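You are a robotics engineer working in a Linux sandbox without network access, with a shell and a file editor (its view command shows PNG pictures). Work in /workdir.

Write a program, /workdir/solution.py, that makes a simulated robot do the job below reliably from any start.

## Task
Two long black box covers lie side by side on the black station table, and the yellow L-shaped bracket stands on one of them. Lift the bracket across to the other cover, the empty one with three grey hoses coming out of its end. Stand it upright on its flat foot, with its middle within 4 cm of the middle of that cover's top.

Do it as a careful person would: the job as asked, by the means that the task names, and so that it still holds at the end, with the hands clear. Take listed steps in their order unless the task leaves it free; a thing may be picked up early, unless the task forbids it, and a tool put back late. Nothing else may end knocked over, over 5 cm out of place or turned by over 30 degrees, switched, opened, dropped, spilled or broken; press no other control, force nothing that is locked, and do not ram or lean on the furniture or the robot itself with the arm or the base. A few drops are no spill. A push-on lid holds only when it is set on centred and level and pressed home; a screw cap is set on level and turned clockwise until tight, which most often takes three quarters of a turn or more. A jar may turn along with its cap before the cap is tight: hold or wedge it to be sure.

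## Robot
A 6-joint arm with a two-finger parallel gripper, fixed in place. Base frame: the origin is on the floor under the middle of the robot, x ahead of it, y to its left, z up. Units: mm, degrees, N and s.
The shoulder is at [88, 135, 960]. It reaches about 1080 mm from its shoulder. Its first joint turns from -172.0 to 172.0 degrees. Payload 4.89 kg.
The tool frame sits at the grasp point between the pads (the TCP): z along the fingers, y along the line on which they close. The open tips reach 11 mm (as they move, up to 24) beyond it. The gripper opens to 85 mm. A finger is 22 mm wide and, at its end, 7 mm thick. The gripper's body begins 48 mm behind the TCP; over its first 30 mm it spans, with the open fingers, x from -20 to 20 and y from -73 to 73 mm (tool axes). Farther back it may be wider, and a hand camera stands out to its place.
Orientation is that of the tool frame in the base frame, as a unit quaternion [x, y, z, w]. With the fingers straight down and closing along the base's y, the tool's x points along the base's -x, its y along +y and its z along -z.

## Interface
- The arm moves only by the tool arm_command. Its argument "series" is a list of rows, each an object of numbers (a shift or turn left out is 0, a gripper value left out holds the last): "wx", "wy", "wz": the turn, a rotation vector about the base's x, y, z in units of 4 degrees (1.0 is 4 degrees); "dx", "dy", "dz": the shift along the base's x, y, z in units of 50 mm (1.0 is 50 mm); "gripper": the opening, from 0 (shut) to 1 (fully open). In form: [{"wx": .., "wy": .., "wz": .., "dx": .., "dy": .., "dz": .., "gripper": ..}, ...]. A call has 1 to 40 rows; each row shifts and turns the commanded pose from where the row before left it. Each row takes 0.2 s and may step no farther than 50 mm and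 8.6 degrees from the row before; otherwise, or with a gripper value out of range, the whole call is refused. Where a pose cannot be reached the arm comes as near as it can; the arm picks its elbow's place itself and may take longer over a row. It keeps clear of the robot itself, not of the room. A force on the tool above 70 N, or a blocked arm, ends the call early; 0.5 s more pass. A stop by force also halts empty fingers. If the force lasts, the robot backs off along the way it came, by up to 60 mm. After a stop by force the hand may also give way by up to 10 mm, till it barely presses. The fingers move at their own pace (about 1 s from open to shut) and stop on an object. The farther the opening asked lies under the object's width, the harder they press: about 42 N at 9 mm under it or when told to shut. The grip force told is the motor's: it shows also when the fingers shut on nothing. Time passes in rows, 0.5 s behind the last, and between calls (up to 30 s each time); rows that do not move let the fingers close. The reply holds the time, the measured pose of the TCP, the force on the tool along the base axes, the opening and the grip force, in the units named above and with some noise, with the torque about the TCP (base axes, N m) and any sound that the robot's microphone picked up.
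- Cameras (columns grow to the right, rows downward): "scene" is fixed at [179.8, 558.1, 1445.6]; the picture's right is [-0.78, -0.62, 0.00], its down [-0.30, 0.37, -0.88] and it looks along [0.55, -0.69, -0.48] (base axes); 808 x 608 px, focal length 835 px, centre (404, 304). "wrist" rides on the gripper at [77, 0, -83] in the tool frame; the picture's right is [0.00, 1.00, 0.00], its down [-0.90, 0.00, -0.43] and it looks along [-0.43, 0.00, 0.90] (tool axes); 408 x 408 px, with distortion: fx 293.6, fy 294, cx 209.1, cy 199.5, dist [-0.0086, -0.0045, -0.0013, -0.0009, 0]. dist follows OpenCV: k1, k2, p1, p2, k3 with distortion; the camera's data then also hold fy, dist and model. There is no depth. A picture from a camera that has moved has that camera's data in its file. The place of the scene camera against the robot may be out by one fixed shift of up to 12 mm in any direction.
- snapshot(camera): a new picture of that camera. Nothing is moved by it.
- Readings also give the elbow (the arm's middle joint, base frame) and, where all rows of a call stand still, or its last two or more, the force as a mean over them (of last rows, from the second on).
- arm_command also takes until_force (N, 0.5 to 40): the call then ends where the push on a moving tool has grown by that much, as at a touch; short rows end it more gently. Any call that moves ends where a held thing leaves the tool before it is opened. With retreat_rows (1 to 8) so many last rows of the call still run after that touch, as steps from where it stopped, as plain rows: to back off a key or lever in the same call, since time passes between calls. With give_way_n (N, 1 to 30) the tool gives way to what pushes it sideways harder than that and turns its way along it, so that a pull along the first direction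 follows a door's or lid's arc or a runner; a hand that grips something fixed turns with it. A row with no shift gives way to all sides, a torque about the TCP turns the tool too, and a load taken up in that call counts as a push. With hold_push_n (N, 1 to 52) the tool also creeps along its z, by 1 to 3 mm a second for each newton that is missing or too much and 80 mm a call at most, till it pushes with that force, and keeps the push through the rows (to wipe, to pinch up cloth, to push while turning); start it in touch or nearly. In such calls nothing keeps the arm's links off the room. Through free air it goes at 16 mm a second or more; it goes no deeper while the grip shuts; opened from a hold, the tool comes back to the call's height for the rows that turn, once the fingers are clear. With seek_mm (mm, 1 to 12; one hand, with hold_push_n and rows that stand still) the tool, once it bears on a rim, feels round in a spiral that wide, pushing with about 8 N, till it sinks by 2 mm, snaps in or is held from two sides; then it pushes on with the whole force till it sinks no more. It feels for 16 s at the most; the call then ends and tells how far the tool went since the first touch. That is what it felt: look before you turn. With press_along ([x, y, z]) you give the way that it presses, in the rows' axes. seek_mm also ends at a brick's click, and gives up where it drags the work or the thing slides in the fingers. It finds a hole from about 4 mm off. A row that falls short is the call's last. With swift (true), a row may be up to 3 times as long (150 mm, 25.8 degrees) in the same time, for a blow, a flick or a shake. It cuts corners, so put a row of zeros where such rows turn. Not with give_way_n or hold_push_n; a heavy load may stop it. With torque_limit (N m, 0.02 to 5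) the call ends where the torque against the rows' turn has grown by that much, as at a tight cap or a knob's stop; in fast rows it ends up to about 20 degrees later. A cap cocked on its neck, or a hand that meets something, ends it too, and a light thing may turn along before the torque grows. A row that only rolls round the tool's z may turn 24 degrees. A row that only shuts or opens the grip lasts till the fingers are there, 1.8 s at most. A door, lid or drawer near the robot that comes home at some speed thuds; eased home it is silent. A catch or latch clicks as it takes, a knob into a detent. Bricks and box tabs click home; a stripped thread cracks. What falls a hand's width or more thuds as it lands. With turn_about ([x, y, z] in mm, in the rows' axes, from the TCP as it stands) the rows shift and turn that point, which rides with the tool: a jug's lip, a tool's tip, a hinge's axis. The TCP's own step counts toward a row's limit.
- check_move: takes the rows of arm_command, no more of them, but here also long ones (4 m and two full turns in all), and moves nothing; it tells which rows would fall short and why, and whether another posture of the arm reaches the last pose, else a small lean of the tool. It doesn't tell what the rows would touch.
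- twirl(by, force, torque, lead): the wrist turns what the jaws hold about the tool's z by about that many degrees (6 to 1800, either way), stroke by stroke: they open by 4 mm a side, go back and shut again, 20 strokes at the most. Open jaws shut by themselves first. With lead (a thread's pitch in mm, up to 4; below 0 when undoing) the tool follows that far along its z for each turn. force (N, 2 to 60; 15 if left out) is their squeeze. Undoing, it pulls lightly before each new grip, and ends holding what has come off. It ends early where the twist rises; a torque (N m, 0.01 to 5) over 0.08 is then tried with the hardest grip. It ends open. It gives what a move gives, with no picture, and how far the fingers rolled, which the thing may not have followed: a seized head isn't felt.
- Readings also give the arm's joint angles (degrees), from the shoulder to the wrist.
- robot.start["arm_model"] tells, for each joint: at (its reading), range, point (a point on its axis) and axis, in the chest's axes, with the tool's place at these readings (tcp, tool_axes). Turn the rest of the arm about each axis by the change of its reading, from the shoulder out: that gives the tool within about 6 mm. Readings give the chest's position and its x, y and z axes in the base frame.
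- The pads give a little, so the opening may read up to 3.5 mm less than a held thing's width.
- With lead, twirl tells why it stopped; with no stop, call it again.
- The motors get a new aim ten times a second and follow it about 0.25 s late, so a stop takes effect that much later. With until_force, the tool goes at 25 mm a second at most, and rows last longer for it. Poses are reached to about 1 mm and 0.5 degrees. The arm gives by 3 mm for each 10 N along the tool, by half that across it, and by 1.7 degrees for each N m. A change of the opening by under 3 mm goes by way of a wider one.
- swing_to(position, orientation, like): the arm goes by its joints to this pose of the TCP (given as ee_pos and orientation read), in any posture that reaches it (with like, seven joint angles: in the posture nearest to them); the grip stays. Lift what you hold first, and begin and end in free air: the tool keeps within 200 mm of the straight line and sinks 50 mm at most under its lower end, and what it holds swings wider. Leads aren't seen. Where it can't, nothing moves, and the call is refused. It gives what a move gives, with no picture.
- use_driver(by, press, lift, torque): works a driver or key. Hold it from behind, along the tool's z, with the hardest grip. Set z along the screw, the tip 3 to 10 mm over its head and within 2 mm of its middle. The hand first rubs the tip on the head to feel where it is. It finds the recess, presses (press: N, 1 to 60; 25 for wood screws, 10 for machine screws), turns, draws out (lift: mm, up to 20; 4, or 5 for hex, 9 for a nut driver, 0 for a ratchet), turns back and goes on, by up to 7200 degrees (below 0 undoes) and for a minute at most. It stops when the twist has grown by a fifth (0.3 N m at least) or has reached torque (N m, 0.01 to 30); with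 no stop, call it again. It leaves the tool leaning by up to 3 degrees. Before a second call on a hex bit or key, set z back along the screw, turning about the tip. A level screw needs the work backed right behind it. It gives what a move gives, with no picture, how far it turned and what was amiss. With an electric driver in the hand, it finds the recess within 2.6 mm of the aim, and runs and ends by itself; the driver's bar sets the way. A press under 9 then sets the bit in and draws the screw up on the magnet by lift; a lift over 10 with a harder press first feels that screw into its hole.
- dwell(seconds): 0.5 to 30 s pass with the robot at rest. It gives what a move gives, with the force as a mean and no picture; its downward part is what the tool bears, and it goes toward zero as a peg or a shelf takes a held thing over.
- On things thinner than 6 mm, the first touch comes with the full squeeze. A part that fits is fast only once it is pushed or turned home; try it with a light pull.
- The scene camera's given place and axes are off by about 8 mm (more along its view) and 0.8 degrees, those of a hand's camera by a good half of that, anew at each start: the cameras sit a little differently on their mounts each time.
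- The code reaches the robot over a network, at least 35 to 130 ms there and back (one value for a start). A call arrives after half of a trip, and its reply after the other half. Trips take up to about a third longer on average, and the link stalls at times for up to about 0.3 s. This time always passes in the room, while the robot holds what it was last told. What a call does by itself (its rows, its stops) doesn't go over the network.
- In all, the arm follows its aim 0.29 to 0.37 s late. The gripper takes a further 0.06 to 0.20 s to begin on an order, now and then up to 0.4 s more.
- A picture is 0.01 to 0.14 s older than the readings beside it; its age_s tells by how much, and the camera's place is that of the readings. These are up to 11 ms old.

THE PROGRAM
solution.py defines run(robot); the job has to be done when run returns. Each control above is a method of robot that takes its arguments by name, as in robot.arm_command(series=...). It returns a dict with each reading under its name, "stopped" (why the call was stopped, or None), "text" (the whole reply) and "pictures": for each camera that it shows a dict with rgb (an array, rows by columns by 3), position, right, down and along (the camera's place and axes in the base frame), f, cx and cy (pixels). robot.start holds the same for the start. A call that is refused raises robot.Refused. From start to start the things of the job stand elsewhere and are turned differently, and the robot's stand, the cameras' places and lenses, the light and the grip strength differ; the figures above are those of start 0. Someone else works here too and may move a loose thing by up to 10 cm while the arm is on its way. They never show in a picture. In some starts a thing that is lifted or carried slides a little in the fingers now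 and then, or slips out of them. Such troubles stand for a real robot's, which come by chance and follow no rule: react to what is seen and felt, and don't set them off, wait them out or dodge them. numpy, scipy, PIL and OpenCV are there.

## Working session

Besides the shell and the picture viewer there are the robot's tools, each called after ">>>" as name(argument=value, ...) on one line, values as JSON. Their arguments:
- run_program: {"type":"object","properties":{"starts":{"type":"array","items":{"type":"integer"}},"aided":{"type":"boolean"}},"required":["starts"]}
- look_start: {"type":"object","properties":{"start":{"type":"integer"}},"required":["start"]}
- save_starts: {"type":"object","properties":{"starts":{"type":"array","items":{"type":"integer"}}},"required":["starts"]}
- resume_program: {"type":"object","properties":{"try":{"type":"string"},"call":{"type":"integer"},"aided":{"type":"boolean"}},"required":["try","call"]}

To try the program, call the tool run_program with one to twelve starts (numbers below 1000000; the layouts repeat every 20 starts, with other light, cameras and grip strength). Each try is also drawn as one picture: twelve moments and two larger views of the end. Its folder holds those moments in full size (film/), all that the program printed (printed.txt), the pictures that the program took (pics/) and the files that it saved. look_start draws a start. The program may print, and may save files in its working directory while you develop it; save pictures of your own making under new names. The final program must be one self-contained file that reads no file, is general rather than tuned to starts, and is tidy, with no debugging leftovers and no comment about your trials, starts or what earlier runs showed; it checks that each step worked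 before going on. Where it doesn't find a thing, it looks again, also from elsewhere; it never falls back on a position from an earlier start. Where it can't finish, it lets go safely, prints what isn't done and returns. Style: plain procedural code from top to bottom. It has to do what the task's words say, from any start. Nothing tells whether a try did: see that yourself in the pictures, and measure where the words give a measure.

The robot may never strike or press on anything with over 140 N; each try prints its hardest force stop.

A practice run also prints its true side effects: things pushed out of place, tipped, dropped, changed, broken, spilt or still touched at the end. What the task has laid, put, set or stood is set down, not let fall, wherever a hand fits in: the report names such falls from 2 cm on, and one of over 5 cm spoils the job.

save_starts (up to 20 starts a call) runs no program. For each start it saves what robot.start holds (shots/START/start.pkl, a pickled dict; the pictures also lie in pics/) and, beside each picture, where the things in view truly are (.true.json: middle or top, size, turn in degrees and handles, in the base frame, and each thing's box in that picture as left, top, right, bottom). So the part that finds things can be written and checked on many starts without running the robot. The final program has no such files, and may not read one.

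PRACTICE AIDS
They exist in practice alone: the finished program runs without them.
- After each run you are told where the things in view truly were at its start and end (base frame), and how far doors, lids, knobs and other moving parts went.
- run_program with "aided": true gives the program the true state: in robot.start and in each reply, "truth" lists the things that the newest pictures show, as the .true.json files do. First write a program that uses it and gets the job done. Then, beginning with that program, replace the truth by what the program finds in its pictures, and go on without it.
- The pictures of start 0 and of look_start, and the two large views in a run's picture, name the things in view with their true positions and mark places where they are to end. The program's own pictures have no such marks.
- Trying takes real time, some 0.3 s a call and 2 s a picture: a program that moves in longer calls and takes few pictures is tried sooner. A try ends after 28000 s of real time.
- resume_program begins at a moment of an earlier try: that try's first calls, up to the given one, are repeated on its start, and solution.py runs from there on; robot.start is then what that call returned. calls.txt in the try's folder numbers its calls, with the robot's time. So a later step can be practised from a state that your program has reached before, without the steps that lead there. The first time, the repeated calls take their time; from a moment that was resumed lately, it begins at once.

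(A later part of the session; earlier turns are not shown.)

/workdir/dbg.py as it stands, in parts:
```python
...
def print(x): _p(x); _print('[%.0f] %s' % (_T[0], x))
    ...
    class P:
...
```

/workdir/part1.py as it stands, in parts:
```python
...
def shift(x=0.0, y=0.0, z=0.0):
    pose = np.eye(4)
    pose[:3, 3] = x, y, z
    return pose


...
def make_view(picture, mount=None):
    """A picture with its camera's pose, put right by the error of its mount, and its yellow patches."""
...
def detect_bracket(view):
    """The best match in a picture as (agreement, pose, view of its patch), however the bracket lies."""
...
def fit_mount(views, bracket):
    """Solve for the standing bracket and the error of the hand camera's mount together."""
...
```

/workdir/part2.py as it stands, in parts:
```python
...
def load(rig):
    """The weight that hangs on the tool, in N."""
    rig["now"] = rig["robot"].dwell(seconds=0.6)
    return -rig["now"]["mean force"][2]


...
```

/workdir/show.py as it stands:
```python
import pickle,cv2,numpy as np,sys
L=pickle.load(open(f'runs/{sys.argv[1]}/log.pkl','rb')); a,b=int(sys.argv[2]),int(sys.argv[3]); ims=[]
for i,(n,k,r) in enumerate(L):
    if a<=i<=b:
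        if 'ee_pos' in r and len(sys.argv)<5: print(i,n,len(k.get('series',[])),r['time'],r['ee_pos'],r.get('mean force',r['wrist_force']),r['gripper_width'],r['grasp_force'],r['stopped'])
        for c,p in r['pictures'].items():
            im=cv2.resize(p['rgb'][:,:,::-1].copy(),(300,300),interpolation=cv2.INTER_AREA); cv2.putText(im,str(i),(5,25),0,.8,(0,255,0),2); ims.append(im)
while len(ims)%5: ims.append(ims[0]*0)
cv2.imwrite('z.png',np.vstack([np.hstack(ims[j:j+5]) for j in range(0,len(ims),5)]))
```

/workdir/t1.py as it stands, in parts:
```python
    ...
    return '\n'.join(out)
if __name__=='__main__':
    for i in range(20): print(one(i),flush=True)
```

View /workdir/z.png

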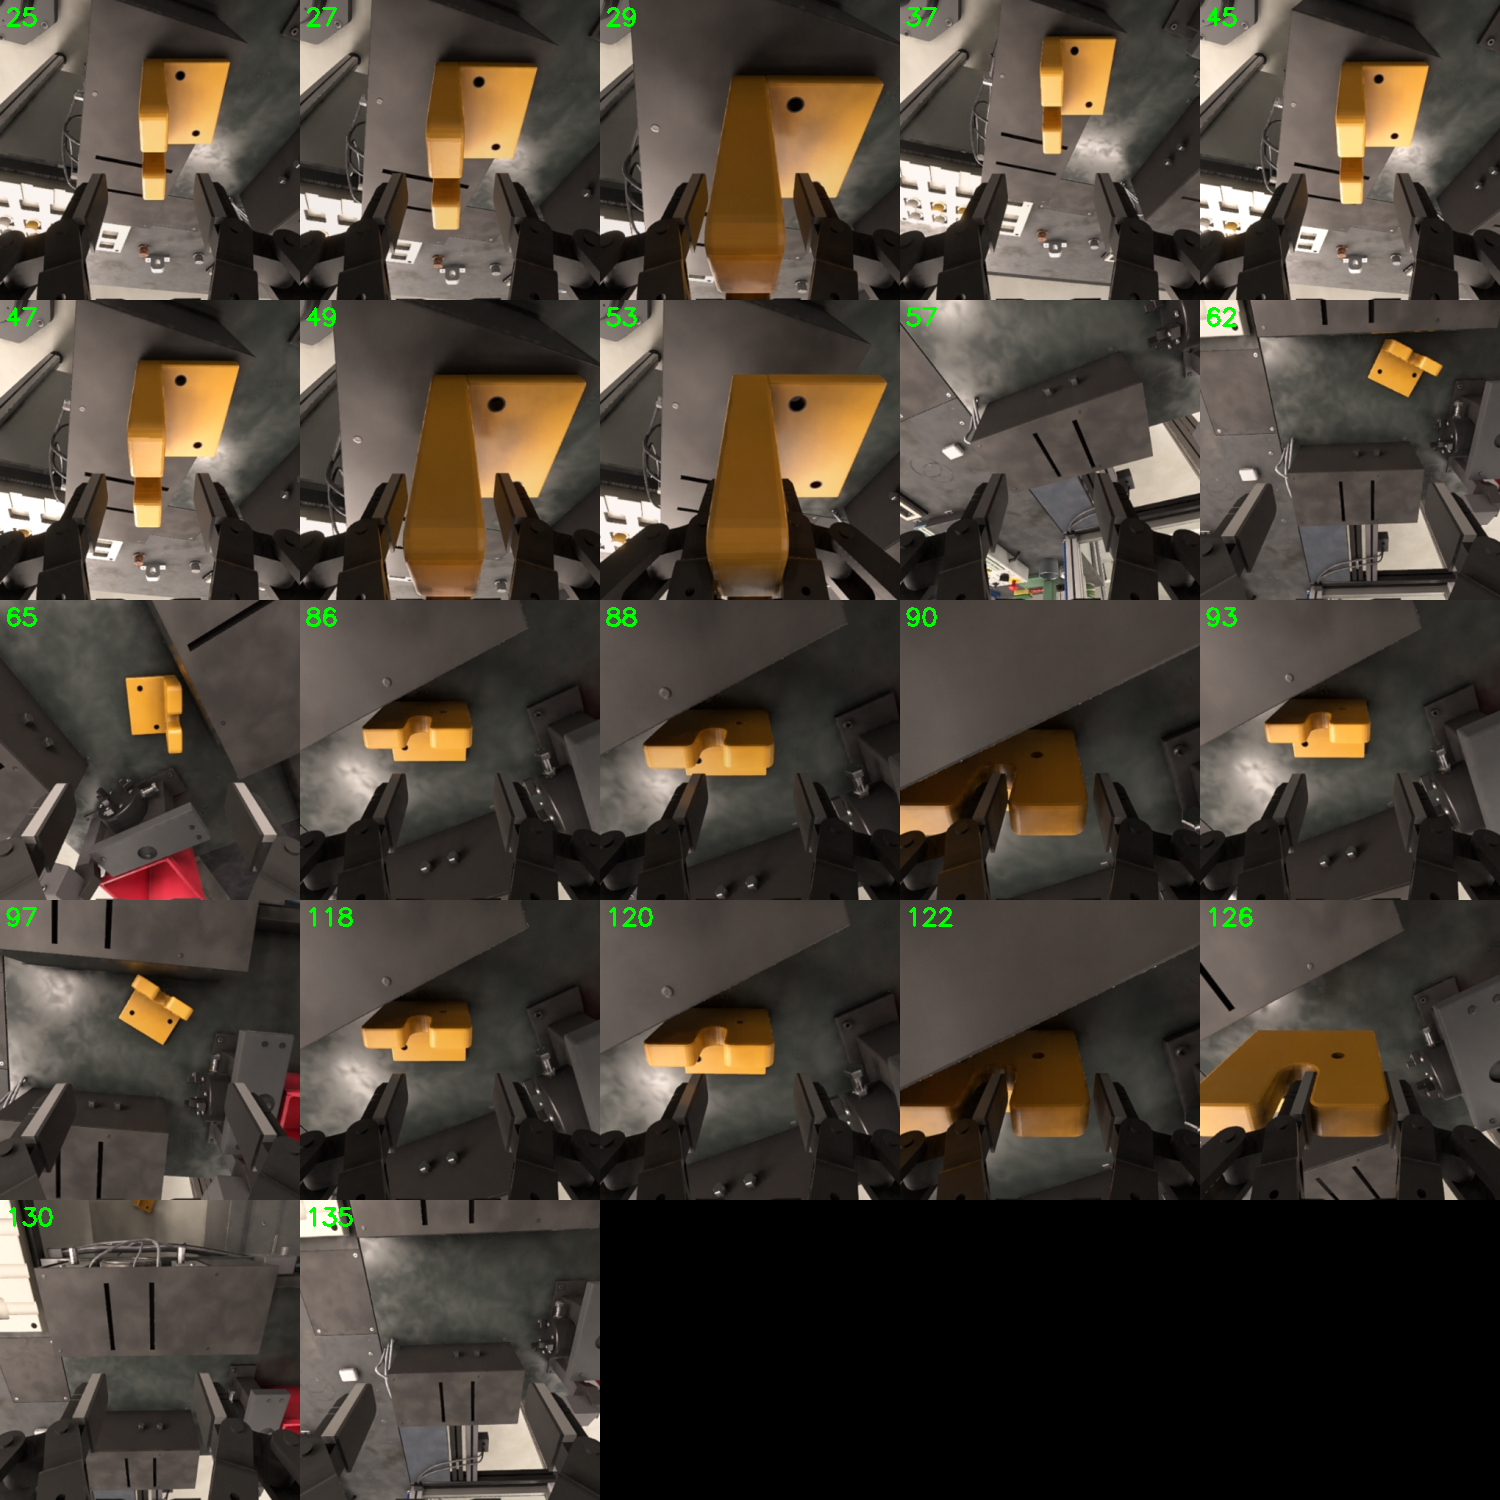

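View /workdir/runs/005_start18/film.png

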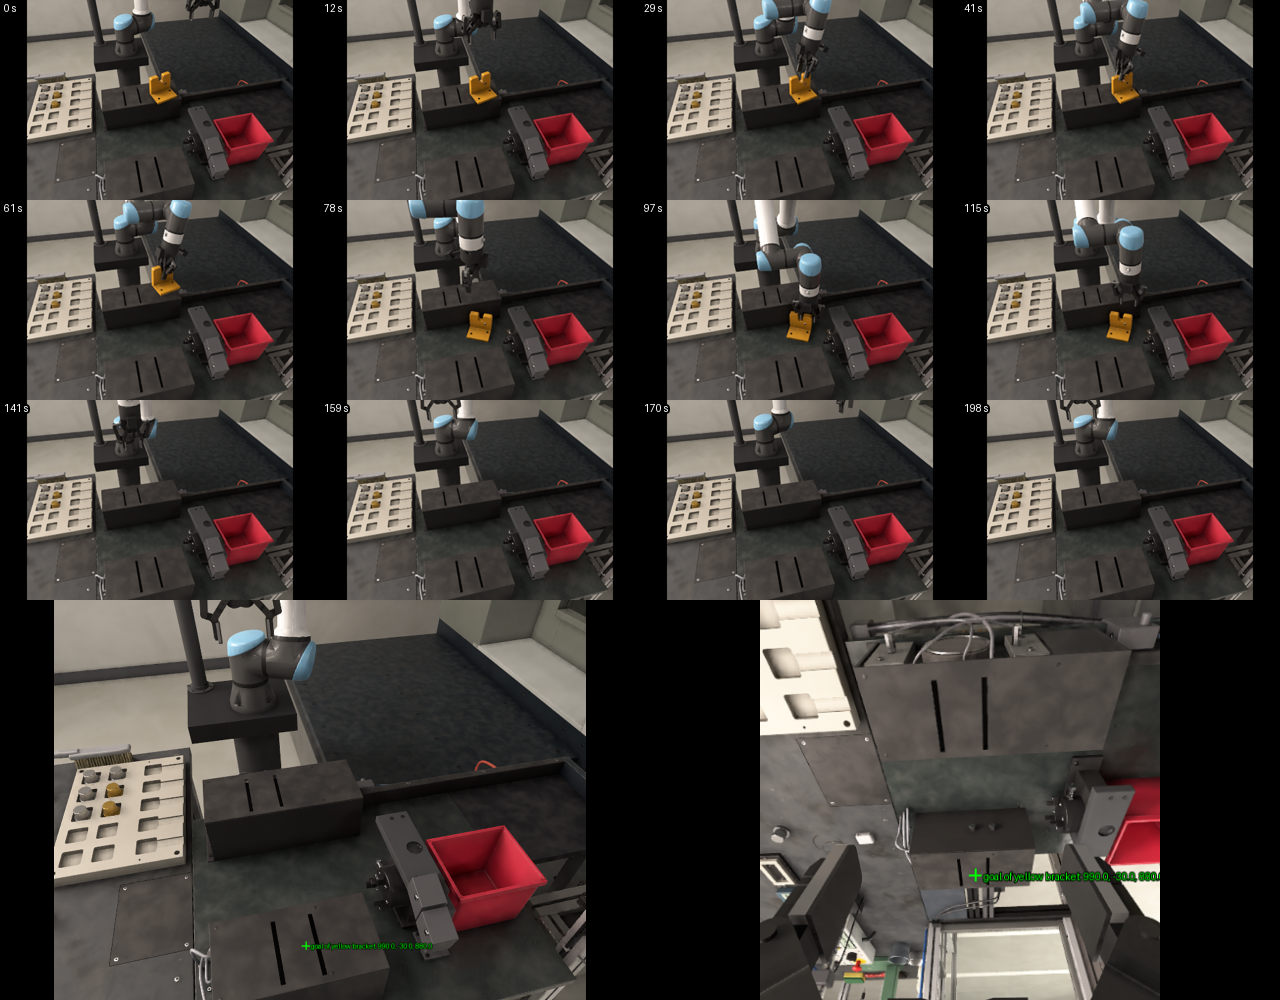

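```bash
cd /workdir && python - <<'E'
import pickle
L=pickle.load(open('runs/005_start18/log.pkl','rb'))
for i in list(range(28,36))+list(range(49,56))+list(range(122,130)):
    n,k,r=L[i]
    if n=='snapshot': continue
    print(i,n,len(k.get('series',[])),{a:b for a,b in k.items() if a!='series'},'|',r['text'].replace('\n','; ')[:520]);print()
E
cat runs/005_start15/dbg.txt | cut -c1-230;  cat runs/005_start17/dbg.txt | cut -c1-230; cat runs/005_start16/dbg.txt | cut -c1-230
```

```text
28 arm_command 15 {'until_force': 6} | time: 33.2; ee_pos: [608.7, 101.4, 934.8]; orientation: [0.594, 0.794, -0.076, 0.102]; wrist_force: [0.6, -0.3, -0.2]; mean force: [0.3, -0.12, 0.05]; ft_torque: [0.01, 0.0, -0.02]; gripper_width: 52.5; grasp_force: 0.1; joint angles: [2.7, 14.5, 0.0, 107.5, 125.5, 104.2, 75.9]; elbow: [169.8, 13.8, 1369.1]; joints allow a turn about the tool's z of: [90.0, -250.0]; chest position: [-0.1, 0.0, 960.0]; chest axes: [[1.0, 0.0, 0.0], [0.0, 1.0, 0.0], [0.0, 0.0, 1.0]]

30 arm_command 3 {} | time: 35.5; ee_pos: [608.5, 101.5, 935.0]; orientation: [0.595, 0.793, -0.076, 0.102]; wrist_force: [1.0, -0.4, 0.3]; mean force: [-0.34, 0.08, 0.62]; ft_torque: [0.16, 0.11, -0.03]; gripper_width: 21.2; grasp_force: 34.6; joint angles: [2.8, 14.5, 0.0, 107.5, 125.5, 104.2, 76.1]; elbow: [169.8, 13.8, 1369.1]; joints allow a turn about the tool's z of: [90.0, -250.0]; chest position: [-0.1, 0.0, 960.0]; chest axes: [[1.0, 0.0, 0.0], [0.0, 1.0, 0.0], [0.0, 0.0, 1.0]]

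31 arm_command 6 {} | time: 37.4; ee_pos: [609.1, 100.5, 982.5]; orientation: [0.594, 0.794, -0.077, 0.101]; wrist_force: [-0.6, -0.5, 0.2]; mean force: [-0.55, -0.5, 0.45]; ft_torque: [-0.15, -0.05, -0.09]; gripper_width: 20.1; grasp_force: 35.1; joint angles: [2.7, 11.4, 0.0, 103.6, 118.5, 104.2, 75.9]; elbow: [143.6, 9.6, 1378.7]; joints allow a turn about the tool's z of: [90.0, -250.0]; chest position: [-0.1, 0.0, 960.0]; chest axes: [[1.0, 0.0, 0.0], [0.0, 1.0, 0.0], [0.0, 0.0, 1.0]]

32 dwell 0 {'seconds': 0.6} | time: 38.6; ee_pos: [609.2, 100.7, 982.5]; orientation: [0.594, 0.794, -0.076, 0.102]; wrist_force: [0.3, -0.7, 1.5]; mean force: [-0.35, -0.55, 1.11]; ft_torque: [-0.11, 0.0, -0.06]; gripper_width: 20.1; grasp_force: 34.4; joint angles: [2.7, 11.4, 0.0, 103.6, 118.5, 104.2, 75.9]; elbow: [143.6, 9.6, 1378.7]; chest position: [-0.1, 0.0, 960.0]; chest axes: [[1.0, 0.0, 0.0], [0.0, 1.0, 0.0], [0.0, 0.0, 1.0]]

33 dwell 0 {'seconds': 0.6} | time: 39.8; ee_pos: [609.3, 100.7, 982.5]; orientation: [0.595, 0.794, -0.076, 0.102]; wrist_force: [-0.3, 0.9, 1.7]; mean force: [0.36, -0.39, 1.11]; ft_torque: [-0.27, -0.07, -0.07]; gripper_width: 20.1; grasp_force: 34.6; joint angles: [2.7, 11.4, 0.0, 103.6, 118.5, 104.2, 75.9]; elbow: [143.6, 9.6, 1378.7]; chest position: [-0.1, 0.0, 960.0]; chest axes: [[1.0, 0.0, 0.0], [0.0, 1.0, 0.0], [0.0, 0.0, 1.0]]

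34 dwell 0 {'seconds': 0.6} | time: 40.9; ee_pos: [609.3, 100.7, 982.5]; orientation: [0.595, 0.794, -0.076, 0.102]; wrist_force: [0.3, -0.6, 1.5]; mean force: [0.31, -0.08, 0.96]; ft_torque: [0.24, 0.05, 0.01]; gripper_width: 20.1; grasp_force: 35.1; joint angles: [2.7, 11.4, 0.0, 103.6, 118.6, 104.2, 75.9]; elbow: [143.6, 9.6, 1378.7]; chest position: [-0.1, 0.0, 960.0]; chest axes: [[1.0, 0.0, 0.0], [0.0, 1.0, 0.0], [0.0, 0.0, 1.0]]

35 arm_command 3 {} | time: 42.7; ee_pos: [609.3, 100.6, 981.6]; orientation: [0.595, 0.794, -0.076, 0.102]; wrist_force: [-0.3, 0.4, -0.2]; mean force: [0.09, 0.02, 0.2]; ft_torque: [0.01, -0.02, 0.01]; gripper_width: 52.7; grasp_force: 0.2; joint angles: [2.7, 11.5, 0.0, 103.7, 118.7, 104.2, 75.9]; elbow: [143.6, 9.6, 1378.7]; joints allow a turn about the tool's z of: [90.0, -250.0]; chest position: [-0.1, 0.0, 960.0]; chest axes: [[1.0, 0.0, 0.0], [0.0, 1.0, 0.0], [0.0, 0.0, 1.0]]

50 arm_command 3 {} | time: 57.7; ee_pos: [606.6, 110.8, 934.0]; orientation: [0.594, 0.793, -0.079, 0.106]; wrist_force: [0.8, -0.2, -0.6]; mean force: [0.2, 0.05, 0.54]; ft_torque: [0.08, 0.13, -0.05]; gripper_width: 21.5; grasp_force: 34.2; joint angles: [4.0, 14.8, 0.0, 107.5, 125.5, 104.8, 77.3]; elbow: [166.7, 18.4, 1371.8]; joints allow a turn about the tool's z of: [90.0, -250.0]; chest position: [-0.1, 0.0, 960.0]; chest axes: [[1.0, 0.0, 0.0], [0.0, 1.0, 0.0], [0.0, 0.0, 1.0]]

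51 arm_command 6 {} | time: 59.6; ee_pos: [607.0, 111.9, 982.1]; orientation: [0.594, 0.794, -0.08, 0.105]; wrist_force: [0.1, 0.2, -6.2]; mean force: [-0.48, -0.01, -6.33]; ft_torque: [-0.01, 0.08, 0.0]; gripper_width: 21.5; grasp_force: 34.1; joint angles: [4.1, 11.6, 0.0, 103.4, 118.3, 104.9, 77.4]; elbow: [147.5, 15.6, 1374.9]; joints allow a turn about the tool's z of: [90.0, -250.0]; chest position: [-0.0, 0.0, 960.0]; chest axes: [[1.0, 0.0, -0.0001], [0.0, 1.0, 0.0], [0.0001, 0.0, 1.0]]

52 dwell 0 {'seconds': 0.6} | time: 60.8; ee_pos: [607.0, 111.9, 982.0]; orientation: [0.594, 0.794, -0.08, 0.105]; wrist_force: [-0.3, 0.0, -6.9]; mean force: [-0.17, -0.17, -6.23]; ft_torque: [-0.01, 0.06, -0.04]; gripper_width: 21.5; grasp_force: 34.0; joint angles: [4.1, 11.6, 0.0, 103.4, 118.3, 104.8, 77.4]; elbow: [147.5, 15.6, 1374.9]; chest position: [-0.0, 0.0, 960.0]; chest axes: [[1.0, 0.0, -0.0001], [0.0, 1.0, 0.0], [0.0001, 0.0, 1.0]]

54 arm_command 19 {} | time: 64.2; ee_pos: [880.6, -8.6, 982.2]; orientation: [0.186, 0.974, -0.025, 0.129]; wrist_force: [-2.2, 0.6, 2.0]; ft_torque: [-0.01, -0.08, 0.0]; gripper_width: 0.1; grasp_force: 28.2; joint angles: [-9.0, 40.1, 0.0, 63.9, 118.7, 93.4, 12.2]; elbow: [333.9, -36.9, 1284.4]; joints allow a turn about the tool's z of: [160.0, -180.0]; chest position: [-0.4, 0.0, 960.0]; chest axes: [[1.0, -0.0005, 0.0005], [0.0005, 1.0, -0.0001], [-0.0005, 0.0001, 1.0]]; heard: thud; stopped in row 14: the held thing left the tool;

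55 arm_command 3 {} | time: 66.4; ee_pos: [877.8, -7.7, 979.1]; orientation: [0.192, 0.973, -0.027, 0.127]; wrist_force: [-0.1, 0.3, -0.1]; mean force: [-0.15, -0.03, -0.01]; ft_torque: [0.0, 0.0, -0.01]; gripper_width: 52.4; grasp_force: 0.0; joint angles: [-8.9, 39.9, 0.0, 64.6, 118.9, 93.6, 13.0]; elbow: [328.8, -34.7, 1285.2]; joints allow a turn about the tool's z of: [160.0, -180.0]; chest position: [-0.1, 0.0, 960.0]; chest axes: [[1.0, 0.0, 0.0], [0.0, 1.0, 0.0], [0.0, 0.0, 1.0]]

123 arm_command 3 {} | time: 124.3; ee_pos: [733.1, 104.8, 835.9]; orientation: [0.23, 0.973, -0.001, -0.004]; wrist_force: [0.8, -1.1, -1.0]; mean force: [-0.24, 0.16, 0.59]; ft_torque: [0.12, 0.04, 0.09]; gripper_width: 38.9; grasp_force: 34.7; joint angles: [-2.5, 35.9, 0.0, 89.2, 124.7, 90.0, 24.1]; elbow: [306.6, -4.5, 1304.1]; joints allow a turn about the tool's z of: [150.0, -200.0]; chest position: [-0.1, 0.0, 960.0]; chest axes: [[1.0, 0.0, 0.0], [0.0, 1.0, 0.0], [0.0, 0.0, 1.0]]

124 arm_command 17 {'until_force': 25} | time: 132.5; ee_pos: [733.8, 104.3, 1011.2]; orientation: [0.23, 0.973, -0.004, -0.004]; wrist_force: [-0.6, -0.5, -6.6]; mean force: [-0.1, -0.12, -6.08]; ft_torque: [0.21, 0.02, -0.02]; gripper_width: 38.9; grasp_force: 35.2; joint angles: [-2.4, 26.4, 0.0, 76.4, 102.2, 90.3, 24.2]; elbow: [248.6, -3.2, 1340.8]; joints allow a turn about the tool's z of: [150.0, -200.0]; chest position: [-0.0, 0.0, 960.0]; chest axes: [[1.0, 0.0, -0.0002], [0.0, 1.0, 0.0], [0.0002, 0.0, 1.0]]

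125 dwell 0 {'seconds': 0.6} | time: 133.7; ee_pos: [733.8, 104.3, 1011.2]; orientation: [0.23, 0.973, -0.004, -0.004]; wrist_force: [-1.0, -0.8, -5.6]; mean force: [0.08, 0.1, -6.38]; ft_torque: [0.19, -0.05, -0.01]; gripper_width: 38.9; grasp_force: 34.5; joint angles: [-2.4, 26.4, 0.0, 76.4, 102.2, 90.3, 24.2]; elbow: [248.6, -3.2, 1340.8]; chest position: [-0.0, 0.0, 960.0]; chest axes: [[1.0, 0.0, -0.0002], [0.0, 1.0, 0.0], [0.0002, 0.0, 1.0]]

127 arm_command 10 {} | time: 136.8; ee_pos: [576.6, -1.0, 1011.3]; orientation: [0.004, 1.0, 0.003, 0.001]; wrist_force: [0.4, -0.3, 0.0]; mean force: [-0.34, -0.23, -1.96]; ft_torque: [0.03, 0.02, -0.01]; gripper_width: 10.5; grasp_force: 1.6; joint angles: [-15.3, 3.9, 0.0, 105.5, 109.4, 89.6, -15.0]; elbow: [89.2, -1.5, 1382.4]; joints allow a turn about the tool's z of: [190.0, -160.0]; chest position: [-0.1, 0.0, 960.0]; chest axes: [[1.0, 0.0, 0.0], [0.0, 1.0, 0.0], [0.0, 0.0, 1.0]]

128 arm_command 3 {} | time: 139.0; ee_pos: [576.6, -1.0, 1011.1]; orientation: [0.004, 1.0, 0.004, 0.001]; wrist_force: [0.1, -0.1, 0.4]; mean force: [-0.16, 0.07, -0.05]; ft_torque: [-0.03, 0.0, -0.01]; gripper_width: 52.6; grasp_force: 0.1; joint angles: [-15.4, 3.9, 0.0, 105.5, 109.4, 89.5, -15.0]; elbow: [89.2, -1.5, 1382.4]; joints allow a turn about the tool's z of: [190.0, -160.0]; chest position: [-0.1, 0.0, 960.0]; chest axes: [[1.0, 0.0, 0.0], [0.0, 1.0, 0.0], [0.0, 0.0, 1.0]]; heard: thud, thud

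129 arm_command 8 {} | time: 141.3; ee_pos: [576.6, -1.9, 1121.9]; orientation: [0.004, 1.0, 0.004, 0.001]; wrist_force: [0.3, -0.1, 0.2]; mean force: [-0.17, 0.11, 0.37]; ft_torque: [0.0, -0.03, -0.01]; gripper_width: 52.6; grasp_force: 0.0; joint angles: [-15.5, 1.0, 0.0, 92.1, 93.0, 89.5, -15.1]; elbow: [68.7, 4.7, 1384.6]; joints allow a turn about the tool's z of: [190.0, -160.0]; chest position: [-0.1, 0.0, 960.0]; chest axes: [[1.0, 0.0, 0.0], [0.0, 1.0, 0.0], [0.0, 0.0, 1.0]]

  [0.0] detect_bracket -> (0.98, P[637.  150.2 886.5][-79.2   0.    0.5], .)
  [4.0] detect_bracket -> (0.99, P[635.2 146.  871.4][-79.3   0.1  -0. ], .)
  [9.2] detect_bracket -> (0.98, P[634.4 132.2 880.8][-79.9   0.1  -0.1], .)
  [12.8] detect_bracket -> (0.97, P[630.5 140.7 874.3][-79.9   0.1  -0. ], .)
  [12.8] fit_mount -> (0.97, P[638.4 141.3 882.2][-80.3   0.   -0. ], P[ 3.8 10.6 -4.2][ 0.5 -0.8  0. ])
  [12.8] detect_covers -> (P[996.4 -18.7 882.2][0. 0. 0.], P[610.4 -24.7 882.2][0. 0. 0.])
  [18.2] detect_covers -> (P[995.4 -27.7 882.2][0. 0. 0.])
  [21.7] detect_covers -> (P[610.4 -31.7 882.2][0. 0. 0.])
  [21.7] plan_transfer -> (P[ 0.7 31.  54.7][  0.  15. 180.], P[995.4 -27.7 882.2][180.   0.   0.])
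  [29.3] fit_near -> (0.98, P[636.8 140.5 883.1][-80.2  -0.2  -0.1])
  [32.0] fit_near -> (0.99, P[637.  140.4 883.5][-80.3  -0.1   0. ])
  [36.1] fit_near -> (0.92, P[636.3 140.5 883.5][-80.4  -0.1  -0. ])
  [38.4] pick -> True
  [41.6] load -> 6.35
  [41.6] fit_near -> (0.95, P[634.7 141.7 926.4][-81.2  -0.1   0.1])
  [41.6] measure_grip -> P[ 1.  32.5 55.5][  0.9  15.  179.9]
  [45.2] #36 arm_command stopped in row 15: the held thing left the tool; the commanded pose is now the measured on [909.6, -4.5, 983.3] w=0.0 F=[0.0, -0.2, 0.4] {'heard': 'thud'}
The bracket left the fingers.
  [49.7] detect_bracket -> (0.00, None, .)
  [55.3] detect_bracket -> (0.96, P[815.6 -67.6 792.2][-176.8   -0.1  -89.9], .)
  [59.3] detect_bracket -> (0.98, P[816.5 -66.5 793.4][-176.7   -0.1  -89.2], .)
  [59.3] plan_transfer -> (P[-0. -7.  5.][  0.   0. -90.], P[610.4  16.3 923.2][180.   0. -90.])
  [71.3] fit_near -> (0.98, P[816.4 -65.1 794.2][-177.    -0.1  -89.7])
  [74.0] fit_near -> (0.95, P[816.3 -65.3 793.7][-176.8   -0.2  -89.6])
  [78.1] fit_near -> (0.85, P[816.  -64.5 795.2][-176.7   -0.2  -89.7])
  [80.4] pick -> True
  [89.7] load -> 6.27
  [89.7] fit_near -> (0.83, P[817.  -62.1 968.6][-177.8   -0.7  -89.8])
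  [89.7] measure_grip -> P[ 0.7 -6.2  8. ][  0.2  -1.1 -89.9]
  [92.6] #61 arm_command stopped in row 10: the held thing left the tool; the commanded pose is now the measured on [642.1, -2.1, 976.1] w=0.1 F=[-0.9, 0.0, 0.5] {'heard': 'thud'}
The bracket left the fingers.
  [97.0] detect_bracket -> (0.78, P[812.4 -51.1 700.7][ -5.8 -70.6  92.2], .)
  [103.3] detect_bracket -> (0.95, P[751.2 -34.1 793.6][175.9   0.2 -89.6], .)
  [107.5] detect_bracket -> (0.98, P[750.6 -35.8 792. ][175.9   0.  -88.8], .)
  [107.5] plan_transfer -> (P[-0.3 -7.   5. ][-15.   0. -90.], P[610.4  16.3 923.2][180.   0. -90.])
  [120.6] fit_near -> (0.93, P[750.8 -34.7 793.9][176.   -0.  -89.5])
  [123.3] fit_near -> (0.89, P[751.1 -34.6 794.6][176.   -0.  -89.7])
  [127.4] fit_near -> (0.80, P[751.5 -34.  794.8][175.9   0.  -89.6])
  [129.7] pick -> True
  [139.0] load -> 6.26
  [139.0] fit_near -> (0.71, P[752.2 -30.5 972.8][174.8  -0.2 -91.3])
  [139.0] measure_grip -> P[-0.1 -3.4  8.9][-14.9  -0.8 -88.3]
  [141.8] fit_near -> (0.72, P[611.   21.4 965.7][178.6  -1.4 -91.3])
  [141.8] measure_grip -> P[ 0.5 -9.1  8.7][-13.7  -0.8 -88.4]
  [145.9] #91 arm_command stopped in row 4: the force on the tool changed by as much as was asked; the commanded pos [609.6, 7.4, 938.0] w=10.8 F=[0.2, -0.7, -6.7] {}
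  [147.2] load -> 6.34
  [149.7] load -> 3.74
  [152.2] load -> -2.97
  [152.2] set_down -> True
  [153.5] load -> -3.07
  [158.1] detect_bracket -> (0.94, P[609.5  15.3 924.9][-179.8   -0.2  -89.4], .)
  [163.6] detect_bracket -> (0.97, P[610.   14.1 925.3][-179.9    0.   -90. ], .)
  [163.6] plan_transfer -> (P[-10. -16.   5.][-45.  -0. -90.], P[610.4  16.3 932.2][-90.  90.   0.])
  [171.4] fit_near -> (0.88, P[610.6  15.1 922.4][-179.7    0.2  -89. ])
  [174.3] fit_near -> (0.86, P[611.1  15.1 923.7][-179.6    0.2  -88.9])
  [178.2] fit_near -> (0.63, P[610.2  15.3 924.7][-179.4    2.3  -88.6])
  [180.5] pick -> True
  [185.5] load -> 6.37
  [185.5] fit_near -> (0.61, P[612.6  19.2 975.2][179.2   0.2 -89.3])
  [185.5] measure_grip -> P[ -9.3 -32.2   8.3][-45.1  -0.7 -89. ]
The bracket moved in the fingers; setting it down to grip it anew.
  [191.8] fit_near -> (0.59, P[ 617.1   15.2 1004.2][-146.5   89.   -55.2])
  [191.8] measure_grip -> P[ -9.3 -32.2   8.3][-45.1  -0.7 -89. ]
  [197.1] #126 arm_command stopped in row 7: the force on the tool changed by as much as was asked; the commanded pos [577.5, 7.7, 942.2] w=11.4 F=[-0.8, -0.1, -1.6] {}
  [198.4] load -> 2.54
  [200.9] load -> -1.81
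  [200.9] set_down -> True
  [202.1] load -> -1.53
  [207.2] detect_bracket -> (0.91, P[619.4  14.1 931.5][ 27.1  89.4 119. ], .)
  [213.3] detect_bracket -> (0.96, P[619.6  13.6 933.6][-91.4  89.3   0.2], .)
  [213.3] plan_transfer -> (P[-14.5  31.   66.5][180.  45. 180.], P[995.4 -27.7 882.2][0. 0. 0.])
  [222.1] fit_near -> (0.98, P[620.2  12.  933.7][ 157.2   88.9 -111.4])
  [224.8] fit_near -> (0.99, P[620.6  12.1 933.5][ 164.4   89.  -104.2])
  [228.9] fit_near -> (0.98, P[621.2  11.7 933.5][ 166.9   89.2 -101.7])
  [231.2] pick -> True
  [236.4] load -> 6.33
  [236.4] fit_near -> (0.97, P[ 622.1   11.4 1004. ][173.8  88.9 -94.9])
  [236.4] measure_grip -> P[-15.2  28.4  65.8][-179.6   44.8 -179.9]
  [242.3] fit_near -> (0.96, P[995.3 -22.9 945.9][-0.8  3.6  0.8])
  [242.3] measure_grip -> P[-19.1  28.4  72.6][-178.3   48.2 -178.7]
  [247.1] #155 arm_command stopped in row 8: the force on the tool changed by as much as was asked; the commanded pos [976.6, 0.2, 955.5] w=19.8 F=[0.4, 0.1, -2.1] {}
  [248.3] load -> 2.87
  [250.9] load -> 1.23
  [253.4] load -> -2.98
  [253.4] set_down -> True
  [254.6] load -> -3.23
  [259.5] detect_bracket -> (0.97, P[996.8 -28.7 881.7][-0.5  0.1  0.5], .)
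Done: the bracket stands 2 mm from the middle of the other cover.
  [0.0] detect_bracket -> (0.93, P[300.8 495.4 865.4][72.8 -0.1  0. ], .)
  [3.3] detect_bracket -> (0.98, P[309.3 492.8 872.1][73.7 -0.  -0. ], .)
  [8.3] detect_bracket -> (0.98, P[302.2 485.1 873.6][73.2  0.2  0.5], .)
  [11.8] detect_bracket -> (0.98, P[302.9 492.8 871.7][73.2  0.   0.1], .)
  [11.8] fit_mount -> (0.98, P[305.4 488.8 881.3][72.7  0.   0. ], P[-1.4  2.7 -8.5][ 0.4 -0.5  0.1])
  [11.8] detect_covers -> (P[694.4 656.  881.3][44.  0.  0.], P[423.8 386.3 881.3][44.  0.  0.])
  [17.1] detect_covers -> (P[689.7 645.3 881.3][46.  0.  0.])
  [20.6] detect_covers -> (P[420.3 369.6 881.3][44.  0.  0.])
  [20.6] plan_transfer -> (P[-0.7 31.  54.7][180.  15. 180.], P[689.7 645.3 881.3][46.  0.  0.])
  [25.6] fit_near -> (0.99, P[305.4 488.8 880.9][72.6  0.1 -0. ])
  [28.4] fit_near -> (0.99, P[305.1 488.8 881.4][72.7  0.1  0.1])
  [32.2] fit_near -> (0.82, P[305.3 488.8 881.4][72.7 -0.2 -0.1])
  [34.2] pick -> True
  [37.3] load -> 6.55
  [37.3] fit_near -> (0.98, P[306.1 493.5 899.4][72.7 -4.7  0.5])
  [37.3] measure_grip -> P[ 1.1 31.7 82.2][-179.8   10.5 -179.5]
The bracket moved in the fingers; setting it down to grip it anew.
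  [41.6] fit_near -> (0.90, P[421.2 368.3 927.2][43.6 -0.  -0.1])
  [41.6] measure_grip -> P[ 0.7 32.3 82.4][-179.9   10.4 -179.6]
  [45.7] #38 arm_command stopped in row 7: the force on the tool changed by as much as was asked; the commanded pos [398.8, 393.8, 964.7] w=19.8 F=[0.5, -0.8, -5.8] {}
  [46.8] load -> 6.07
  [49.2] load -> 0.26
  [49.2] set_down -> True
  [50.4] load -> 0.24
  [55.0] detect_bracket -> (0.99, P[421.5 370.4 880. ][43.8  0.  -0.1], .)
  [55.0] plan_transfer -> (P[-0.7 31.  54.7][180.  15. 180.], P[689.7 645.3 881.3][46.  0.  0.])
  [58.5] fit_near -> (0.99, P[421.2 370.5 880.8][43.7 -0.  -0. ])
  [61.1] fit_near -> (0.99, P[420.7 370.4 881.8][43.7  0.1  0.1])
  [65.1] fit_near -> (0.88, P[420.6 370.3 881.9][43.8 -0.1 -0.1])
  [67.3] pick -> True
  [70.3] load -> 5.92
  [70.3] fit_near -> (0.91, P[421.2 369.1 925.9][43.8  0.1 -0. ])
  [70.3] measure_grip -> P[ 1.1 32.  54.8][ 179.8   15.  -179.9]
  [74.7] fit_near -> (0.92, P[689.4 643.  925.8][46.1  0.1  0.1])
  [74.7] measure_grip -> P[ 0.8 31.9 54.5][ 179.8   15.  -179.8]
  [78.9] #64 arm_command stopped in row 8: the force on the tool changed by as much as was asked; the commanded pos [667.2, 669.4, 936.6] w=20.8 F=[-0.6, -0.6, -3.9] {}
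  [80.0] load -> 4.93
  [82.5] load -> 0.55
  [82.5] set_down -> True
  [83.6] load -> 0.17
  [87.6] detect_bracket -> (0.99, P[689.5 645.8 880.9][46. -0.  0.], .)
Done: the bracket stands 1 mm from the middle of the other cover.
  [0.0] detect_bracket -> (0.99, P[629.2 185.9 880.6][174.4   0.1   0.1], .)
  [3.5] detect_bracket -> (0.99, P[623.5 193.9 885.8][175.9  -0.2   0. ], .)
  [8.6] detect_bracket -> (0.98, P[628.6 186.8 891.3][176.   -0.    0.1], .)
  [12.1] detect_bracket -> (0.98, P[622.2 186.8 890.4][176.2  -0.    0. ], .)
  [12.1] fit_mount -> (0.97, P[629.2 188.6 879.4][175.5  -0.   -0. ], P[ 0.5  1.8 11.5][ 0.5 -0.2 -0. ])
  [12.1] detect_covers -> (P[607.2  10.6 879.4][0. 0. 0.], P[1001.2    6.6  879.4][0. 0. 0.])
  [17.4] detect_covers -> (P[995.2  19.6 879.4][0. 0. 0.])
  [20.9] detect_covers -> (P[609.2  17.6 879.4][0. 0. 0.])
  [20.9] plan_transfer -> (P[ 0.7 31.  54.7][  0.  15. 180.], P[995.2  19.6 879.4][180.   0.   0.])
  [25.9] fit_near -> (0.36, P[596.8 193.3 952. ][-177.7   18.7  -28.3])
The fingers did not get round the bracket; looking again.
  [25.9] pick -> False
  [25.9] detect_bracket -> (0.97, P[609.6 124.4 879.7][173.8  -0.2   0.1], .)
  [25.9] plan_transfer -> (P[ 0.7 31.  54.7][  0.  15. 180.], P[995.2  19.6 879.4][180.   0.   0.])
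  [29.7] fit_near -> (0.98, P[609.7 124.5 880.3][174.1  -0.3  -0. ])
  [32.4] fit_near -> (0.99, P[609.5 124.3 880.7][174.1  -0.3   0.2])
  [36.4] fit_near -> (0.87, P[609.6 125.1 880.3][174.3  -0.1   0. ])
  [38.7] pick -> True
  [41.8] load -> 6.36
  [41.8] fit_near -> (0.98, P[608.8 125.5 921.4][174.4  -0.2   0.3])
  [41.8] measure_grip -> P[ 0.9 32.9 57.2][ -0.1  15.1 179.9]
  [46.5] fit_near -> (0.99, P[995.8  21.  921.5][179.5  -0.5   0.3])
  [46.5] measure_grip -> P[ 1.5 33.  56.9][  -0.1   15.4 -180. ]
  [50.5] #45 arm_command stopped in row 7: the force on the tool changed by as much as was asked; the commanded pos [994.0, -13.3, 937.6] w=20.6 F=[-0.2, -1.0, -5.7] {}
  [51.6] load -> 5.31
  [54.2] load -> -0.33
  [54.2] set_down -> True
  [55.3] load -> -0.58
  [60.4] detect_bracket -> (0.99, P[994.2  19.1 880.3][179.9  -0.1   0.1], .)
Done: the bracket stands 1 mm from the middle of the other cover.
```

```bash
cd /workdir && cat > geo.py <<'E'
from part1 import *
import pickle,sys
np.set_printoptions(suppress=True,precision=1)
L=pickle.load(open('runs/005_start18/log.pkl','rb'))
snaps=[i for i,(n,k,r) in enumerate(L) if n=='snapshot' and k['camera']=='wrist']
vs=[]
for i in snaps[:3]:
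    a,B,v=detect_bracket(make_view(L[i][2]['pictures']['wrist'])); vs.append(v)
a,B,M=fit_mount(vs,B)
def V(i): return make_view(L[i][2]['pictures']['wrist'],M)
if __name__=='__main__':
    print(snaps)
    ims=[]
    for i in map(int,sys.argv[1:]):
        im=cv2.resize(((V(i)['rgb'][:,:,::-1]/255.)**0.6*255).astype(np.uint8),None,fx=2,fy=2,interpolation=cv2.INTER_CUBIC)
        cv2.putText(im,str(i),(5,25),0,.8,(0,255,0),2); ims.append(im)
    cv2.imwrite('z.png',np.vstack([np.hstack(ims[:2]),np.hstack(ims[2:])]))
E
python geo.py 62 65 97 141
```

```text
[4, 7, 10, 14, 17, 25, 27, 29, 37, 45, 47, 49, 53, 57, 62, 65, 86, 88, 90, 93, 97, 118, 120, 122, 126, 130, 135, 138, 141, 144, 146, 148, 151, 154, 158, 161, 164, 167]
```

View /workdir/z.png

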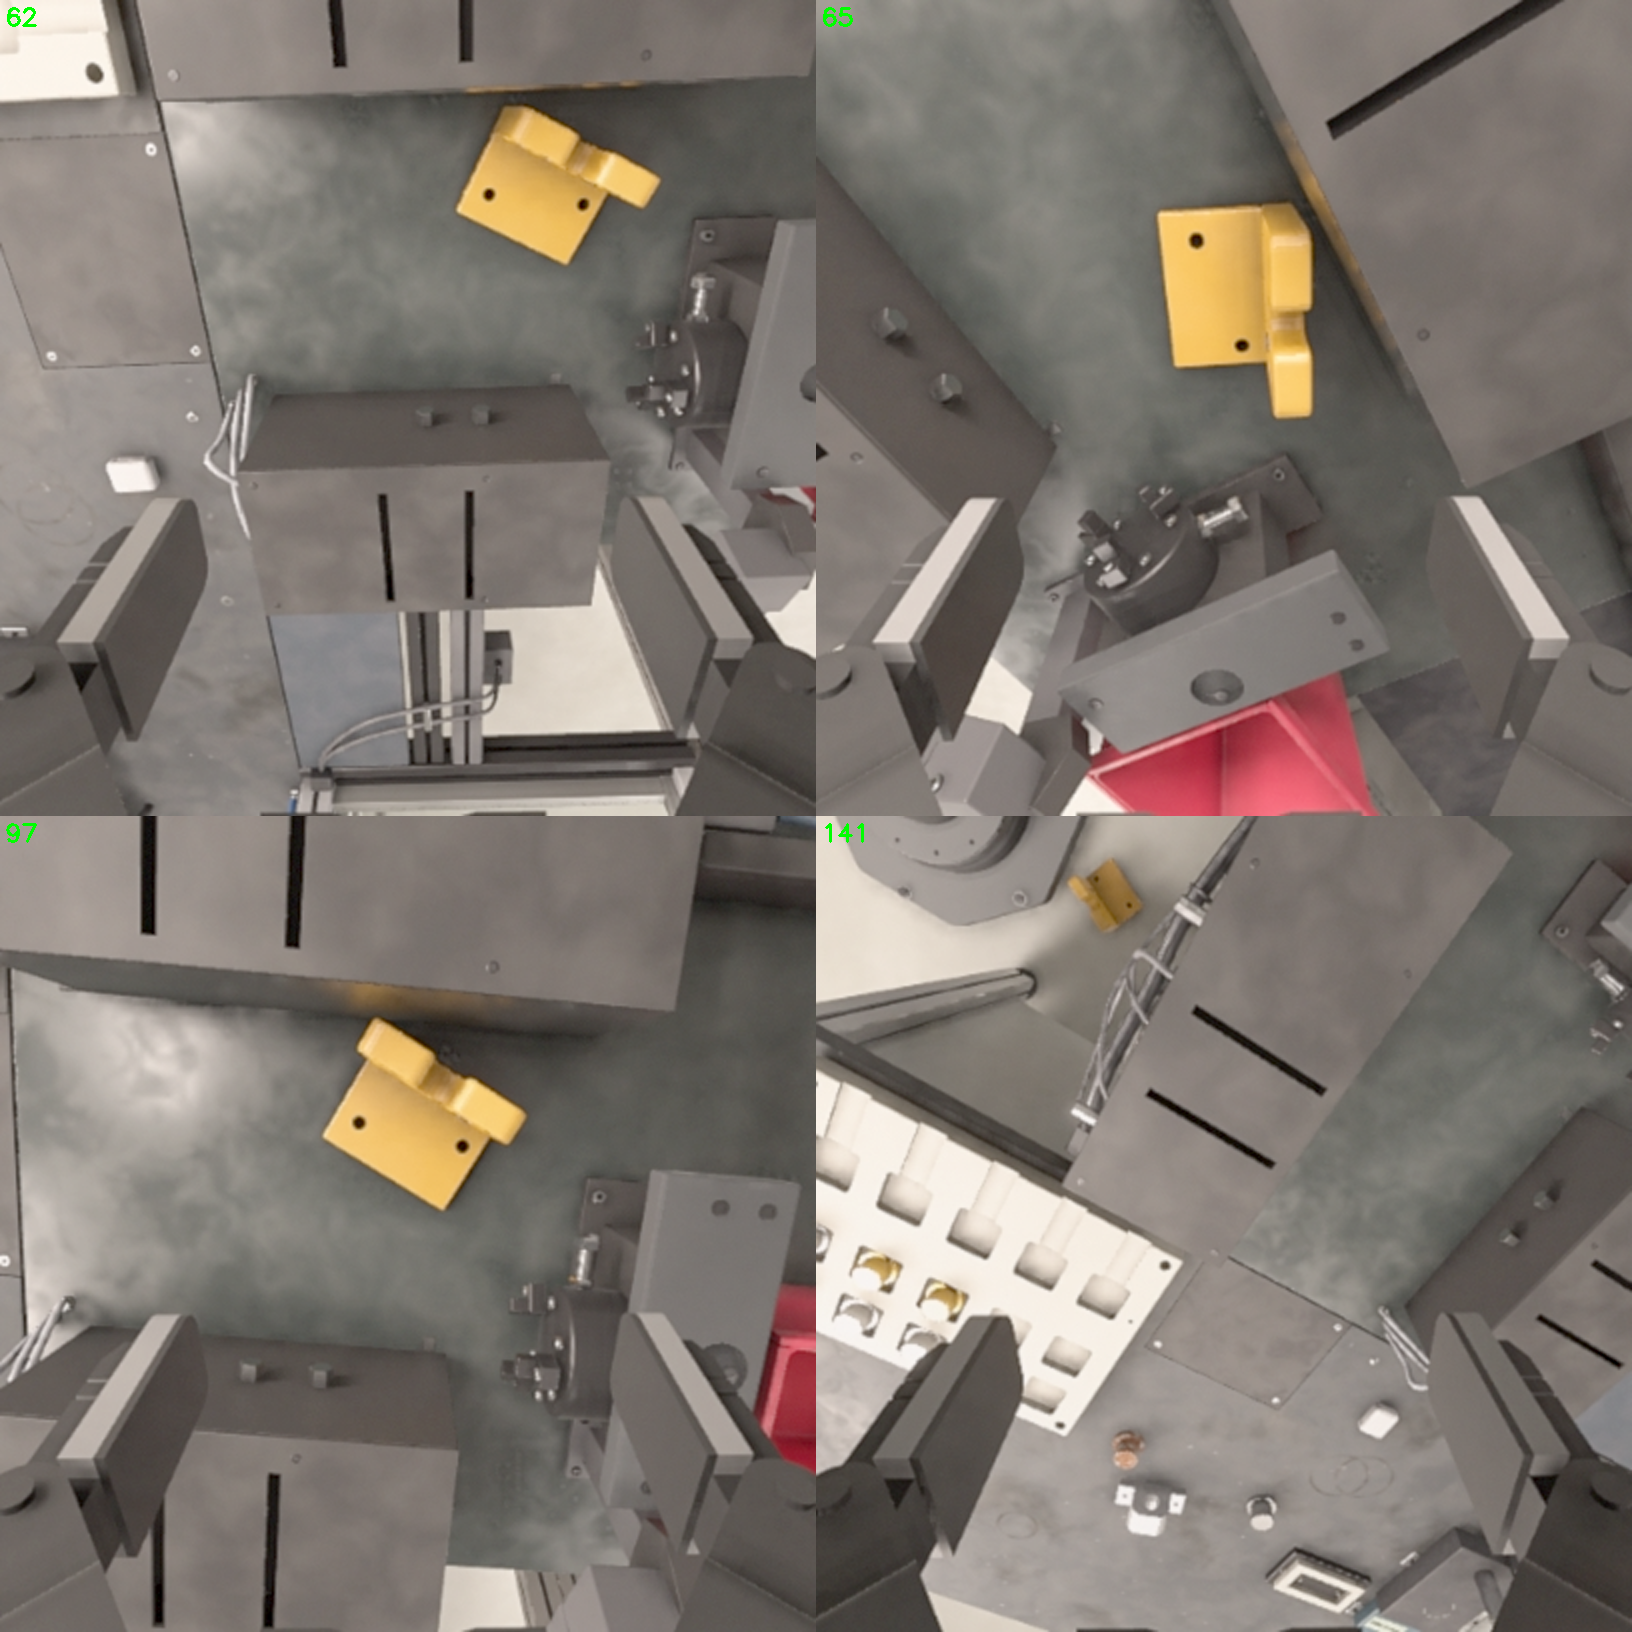

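```bash
cd /workdir && cat > geo2.py <<'E'
from geo import *
off={62:(0,0),65:(816,0),97:(0,816),141:(816,816)}
G=shift(995.3,-29.2,880.5)
def ray(i,p):
    v=V(i); u=(np.array(p,float)-off[i]+.5)/2-.5
    K=np.array([[v['f'],0,v['cx']],[0,v['fy'],v['cy']],[0,0,1]])
    x=cv2.undistortPoints(u.reshape(1,1,2),K,np.array(v['dist']))[0,0]
    d=v['camera'][:3,:3]@np.r_[x,1]; return v['camera'][:3,3],d/np.linalg.norm(d)
def tri(name,*obs):
    A=np.zeros((3,3));b=np.zeros(3)
    for i,p in obs:
        o,d=ray(i,p); P=np.eye(3)-np.outer(d,d);A+=P;b+=P@o
    print(name,np.linalg.solve(A,b)-G[:3,3])
def onz(name,i,p,z):
    o,d=ray(i,p); print(name,o+d*(z-o[2])/d[2]-G[:3,3])
tri('bolt1',(62,(423,411)),(65,(893,318)),(97,(250,1370)))
tri('bolt2',(62,(482,410)),(65,(949,385)),(97,(322,1374)))
tri('stand top near',(62,(779,220)),(65,(1335,552)),(97,(651,1171)))
tri('stand top far',(62,(733,488)),(65,(1061,691)))
tri('base corner',(62,(694,219)),(65,(1285,455)),(97,(584,1179)))
tri('jaw',(62,(628,392)),(65,(1083,518)),(97,(503,1366)))
tri('hose foot',(62,(250,379)),(97,(69,1301)))
for n,i,p in [('goal',62,(240,472)),('goal',62,(609,459)),('goal',62,(593,604)),('goal',62,(268,615)),('home',141,(1063,1187)),('home',141,(1229,1262)),('home',141,(1511,852)),('home',97,(674,1009)),('home',65,(1467,486))]: onz(n,i,p,880.5)
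print(L[0][2]['arm_model'])
for n,k,r in L:
    if n=='check_move' and 'fall short' in r['text']: print(r['text'][:600]); break
ts=[(n,r.get('time')) for n,k,r in L[64:88]];print(ts)
E
python geo2.py
```

```text
bolt1 [-81.9  -0.6 -71.8]
bolt2 [-83.3  47.5 -68.9]
stand top near [-242.3  215.4    2.4]
stand top far [-58.5 220.5  12.8]
base corner [-222.4  218.2 -116.4]
jaw [-97.1 165.7 -66.6]
hose foot [ -87.8 -162.4 -143. ]
goal [ -77.1 -134.9    0. ]
goal [-78.4 133.    0. ]
goal [ 64.1 135.6   0. ]
goal [  66.3 -136.4    0. ]
home [-461.4 -138.6    0. ]
home [-315.  -127.9    0. ]
home [-319.9  214.8    0. ]
home [-319.7  214.6    0. ]
home [-318.9  213.5    0. ]
{'at': [24.33, 0.33, 0.0, 88.34, 88.68, 90.0, 24.33], 'range': [[-170.0, 170.0], [-95.0, 112.0], [0.0, 0.0], [2.0, 164.0], [-66.0, 273.0], [-170.0, 170.0], [-175.0, 175.0]], 'point': [[60.0, 0.0, 0.0], [3.1, 125.7, 0.0], [3.1, 125.7, 0.0], [59.3, 7.4, 425.0], [416.4, 168.8, 434.1], [364.1, 284.6, 434.1], [455.2, 325.8, 334.1]], 'axis': [[0.0, 0.0, 1.0], [-0.412, 0.9112, 0.0], [0.0, 0.0, 0.0], [-0.412, 0.9112, 0.0], [0.412, -0.9112, 0.0], [-0.9112, -0.412, -0.0001], [0.0, 0.0001, -1.0]], 'slides': [False, False, False, False, False, False, False], 'tcp': [455.2, 325.8, 192.0], 'tool_axes': [[-1.0, -0.0001, 0.0], [0.0, 1.0, 0.0001], [0.0, 0.0001, -1.0]]}
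would fall short: row 6, 7, 8 (row 6: joint 3 at its end (1 is at the shoulder); short by 59.0 mm and 10.0 degrees; no clear posture reaches the last pose from here; it does with the tool turned by [0.0, -30.0, 0.0] degrees about the base axes)
[('arm_command', 76.5), ('snapshot', None), ('check_move', None), ('check_move', None), ('check_move', None), ('check_move', None), ('check_move', None), ('check_move', None), ('check_move', None), ('check_move', None), ('check_move', None), ('check_move', None), ('check_move', None), ('check_move', None), ('check_move', None), ('check_move', None), ('check_move', None), ('check_move', None), ('check_move', None), ('arm_command', 80.0), ('arm_command', 83.7), ('arm_command', 88.5), ('snapshot', None), ('arm_command', 91.2)]
```

```bash
cd /workdir && python show.py 005_start15 36 165 q
```

```text
(no output)
```

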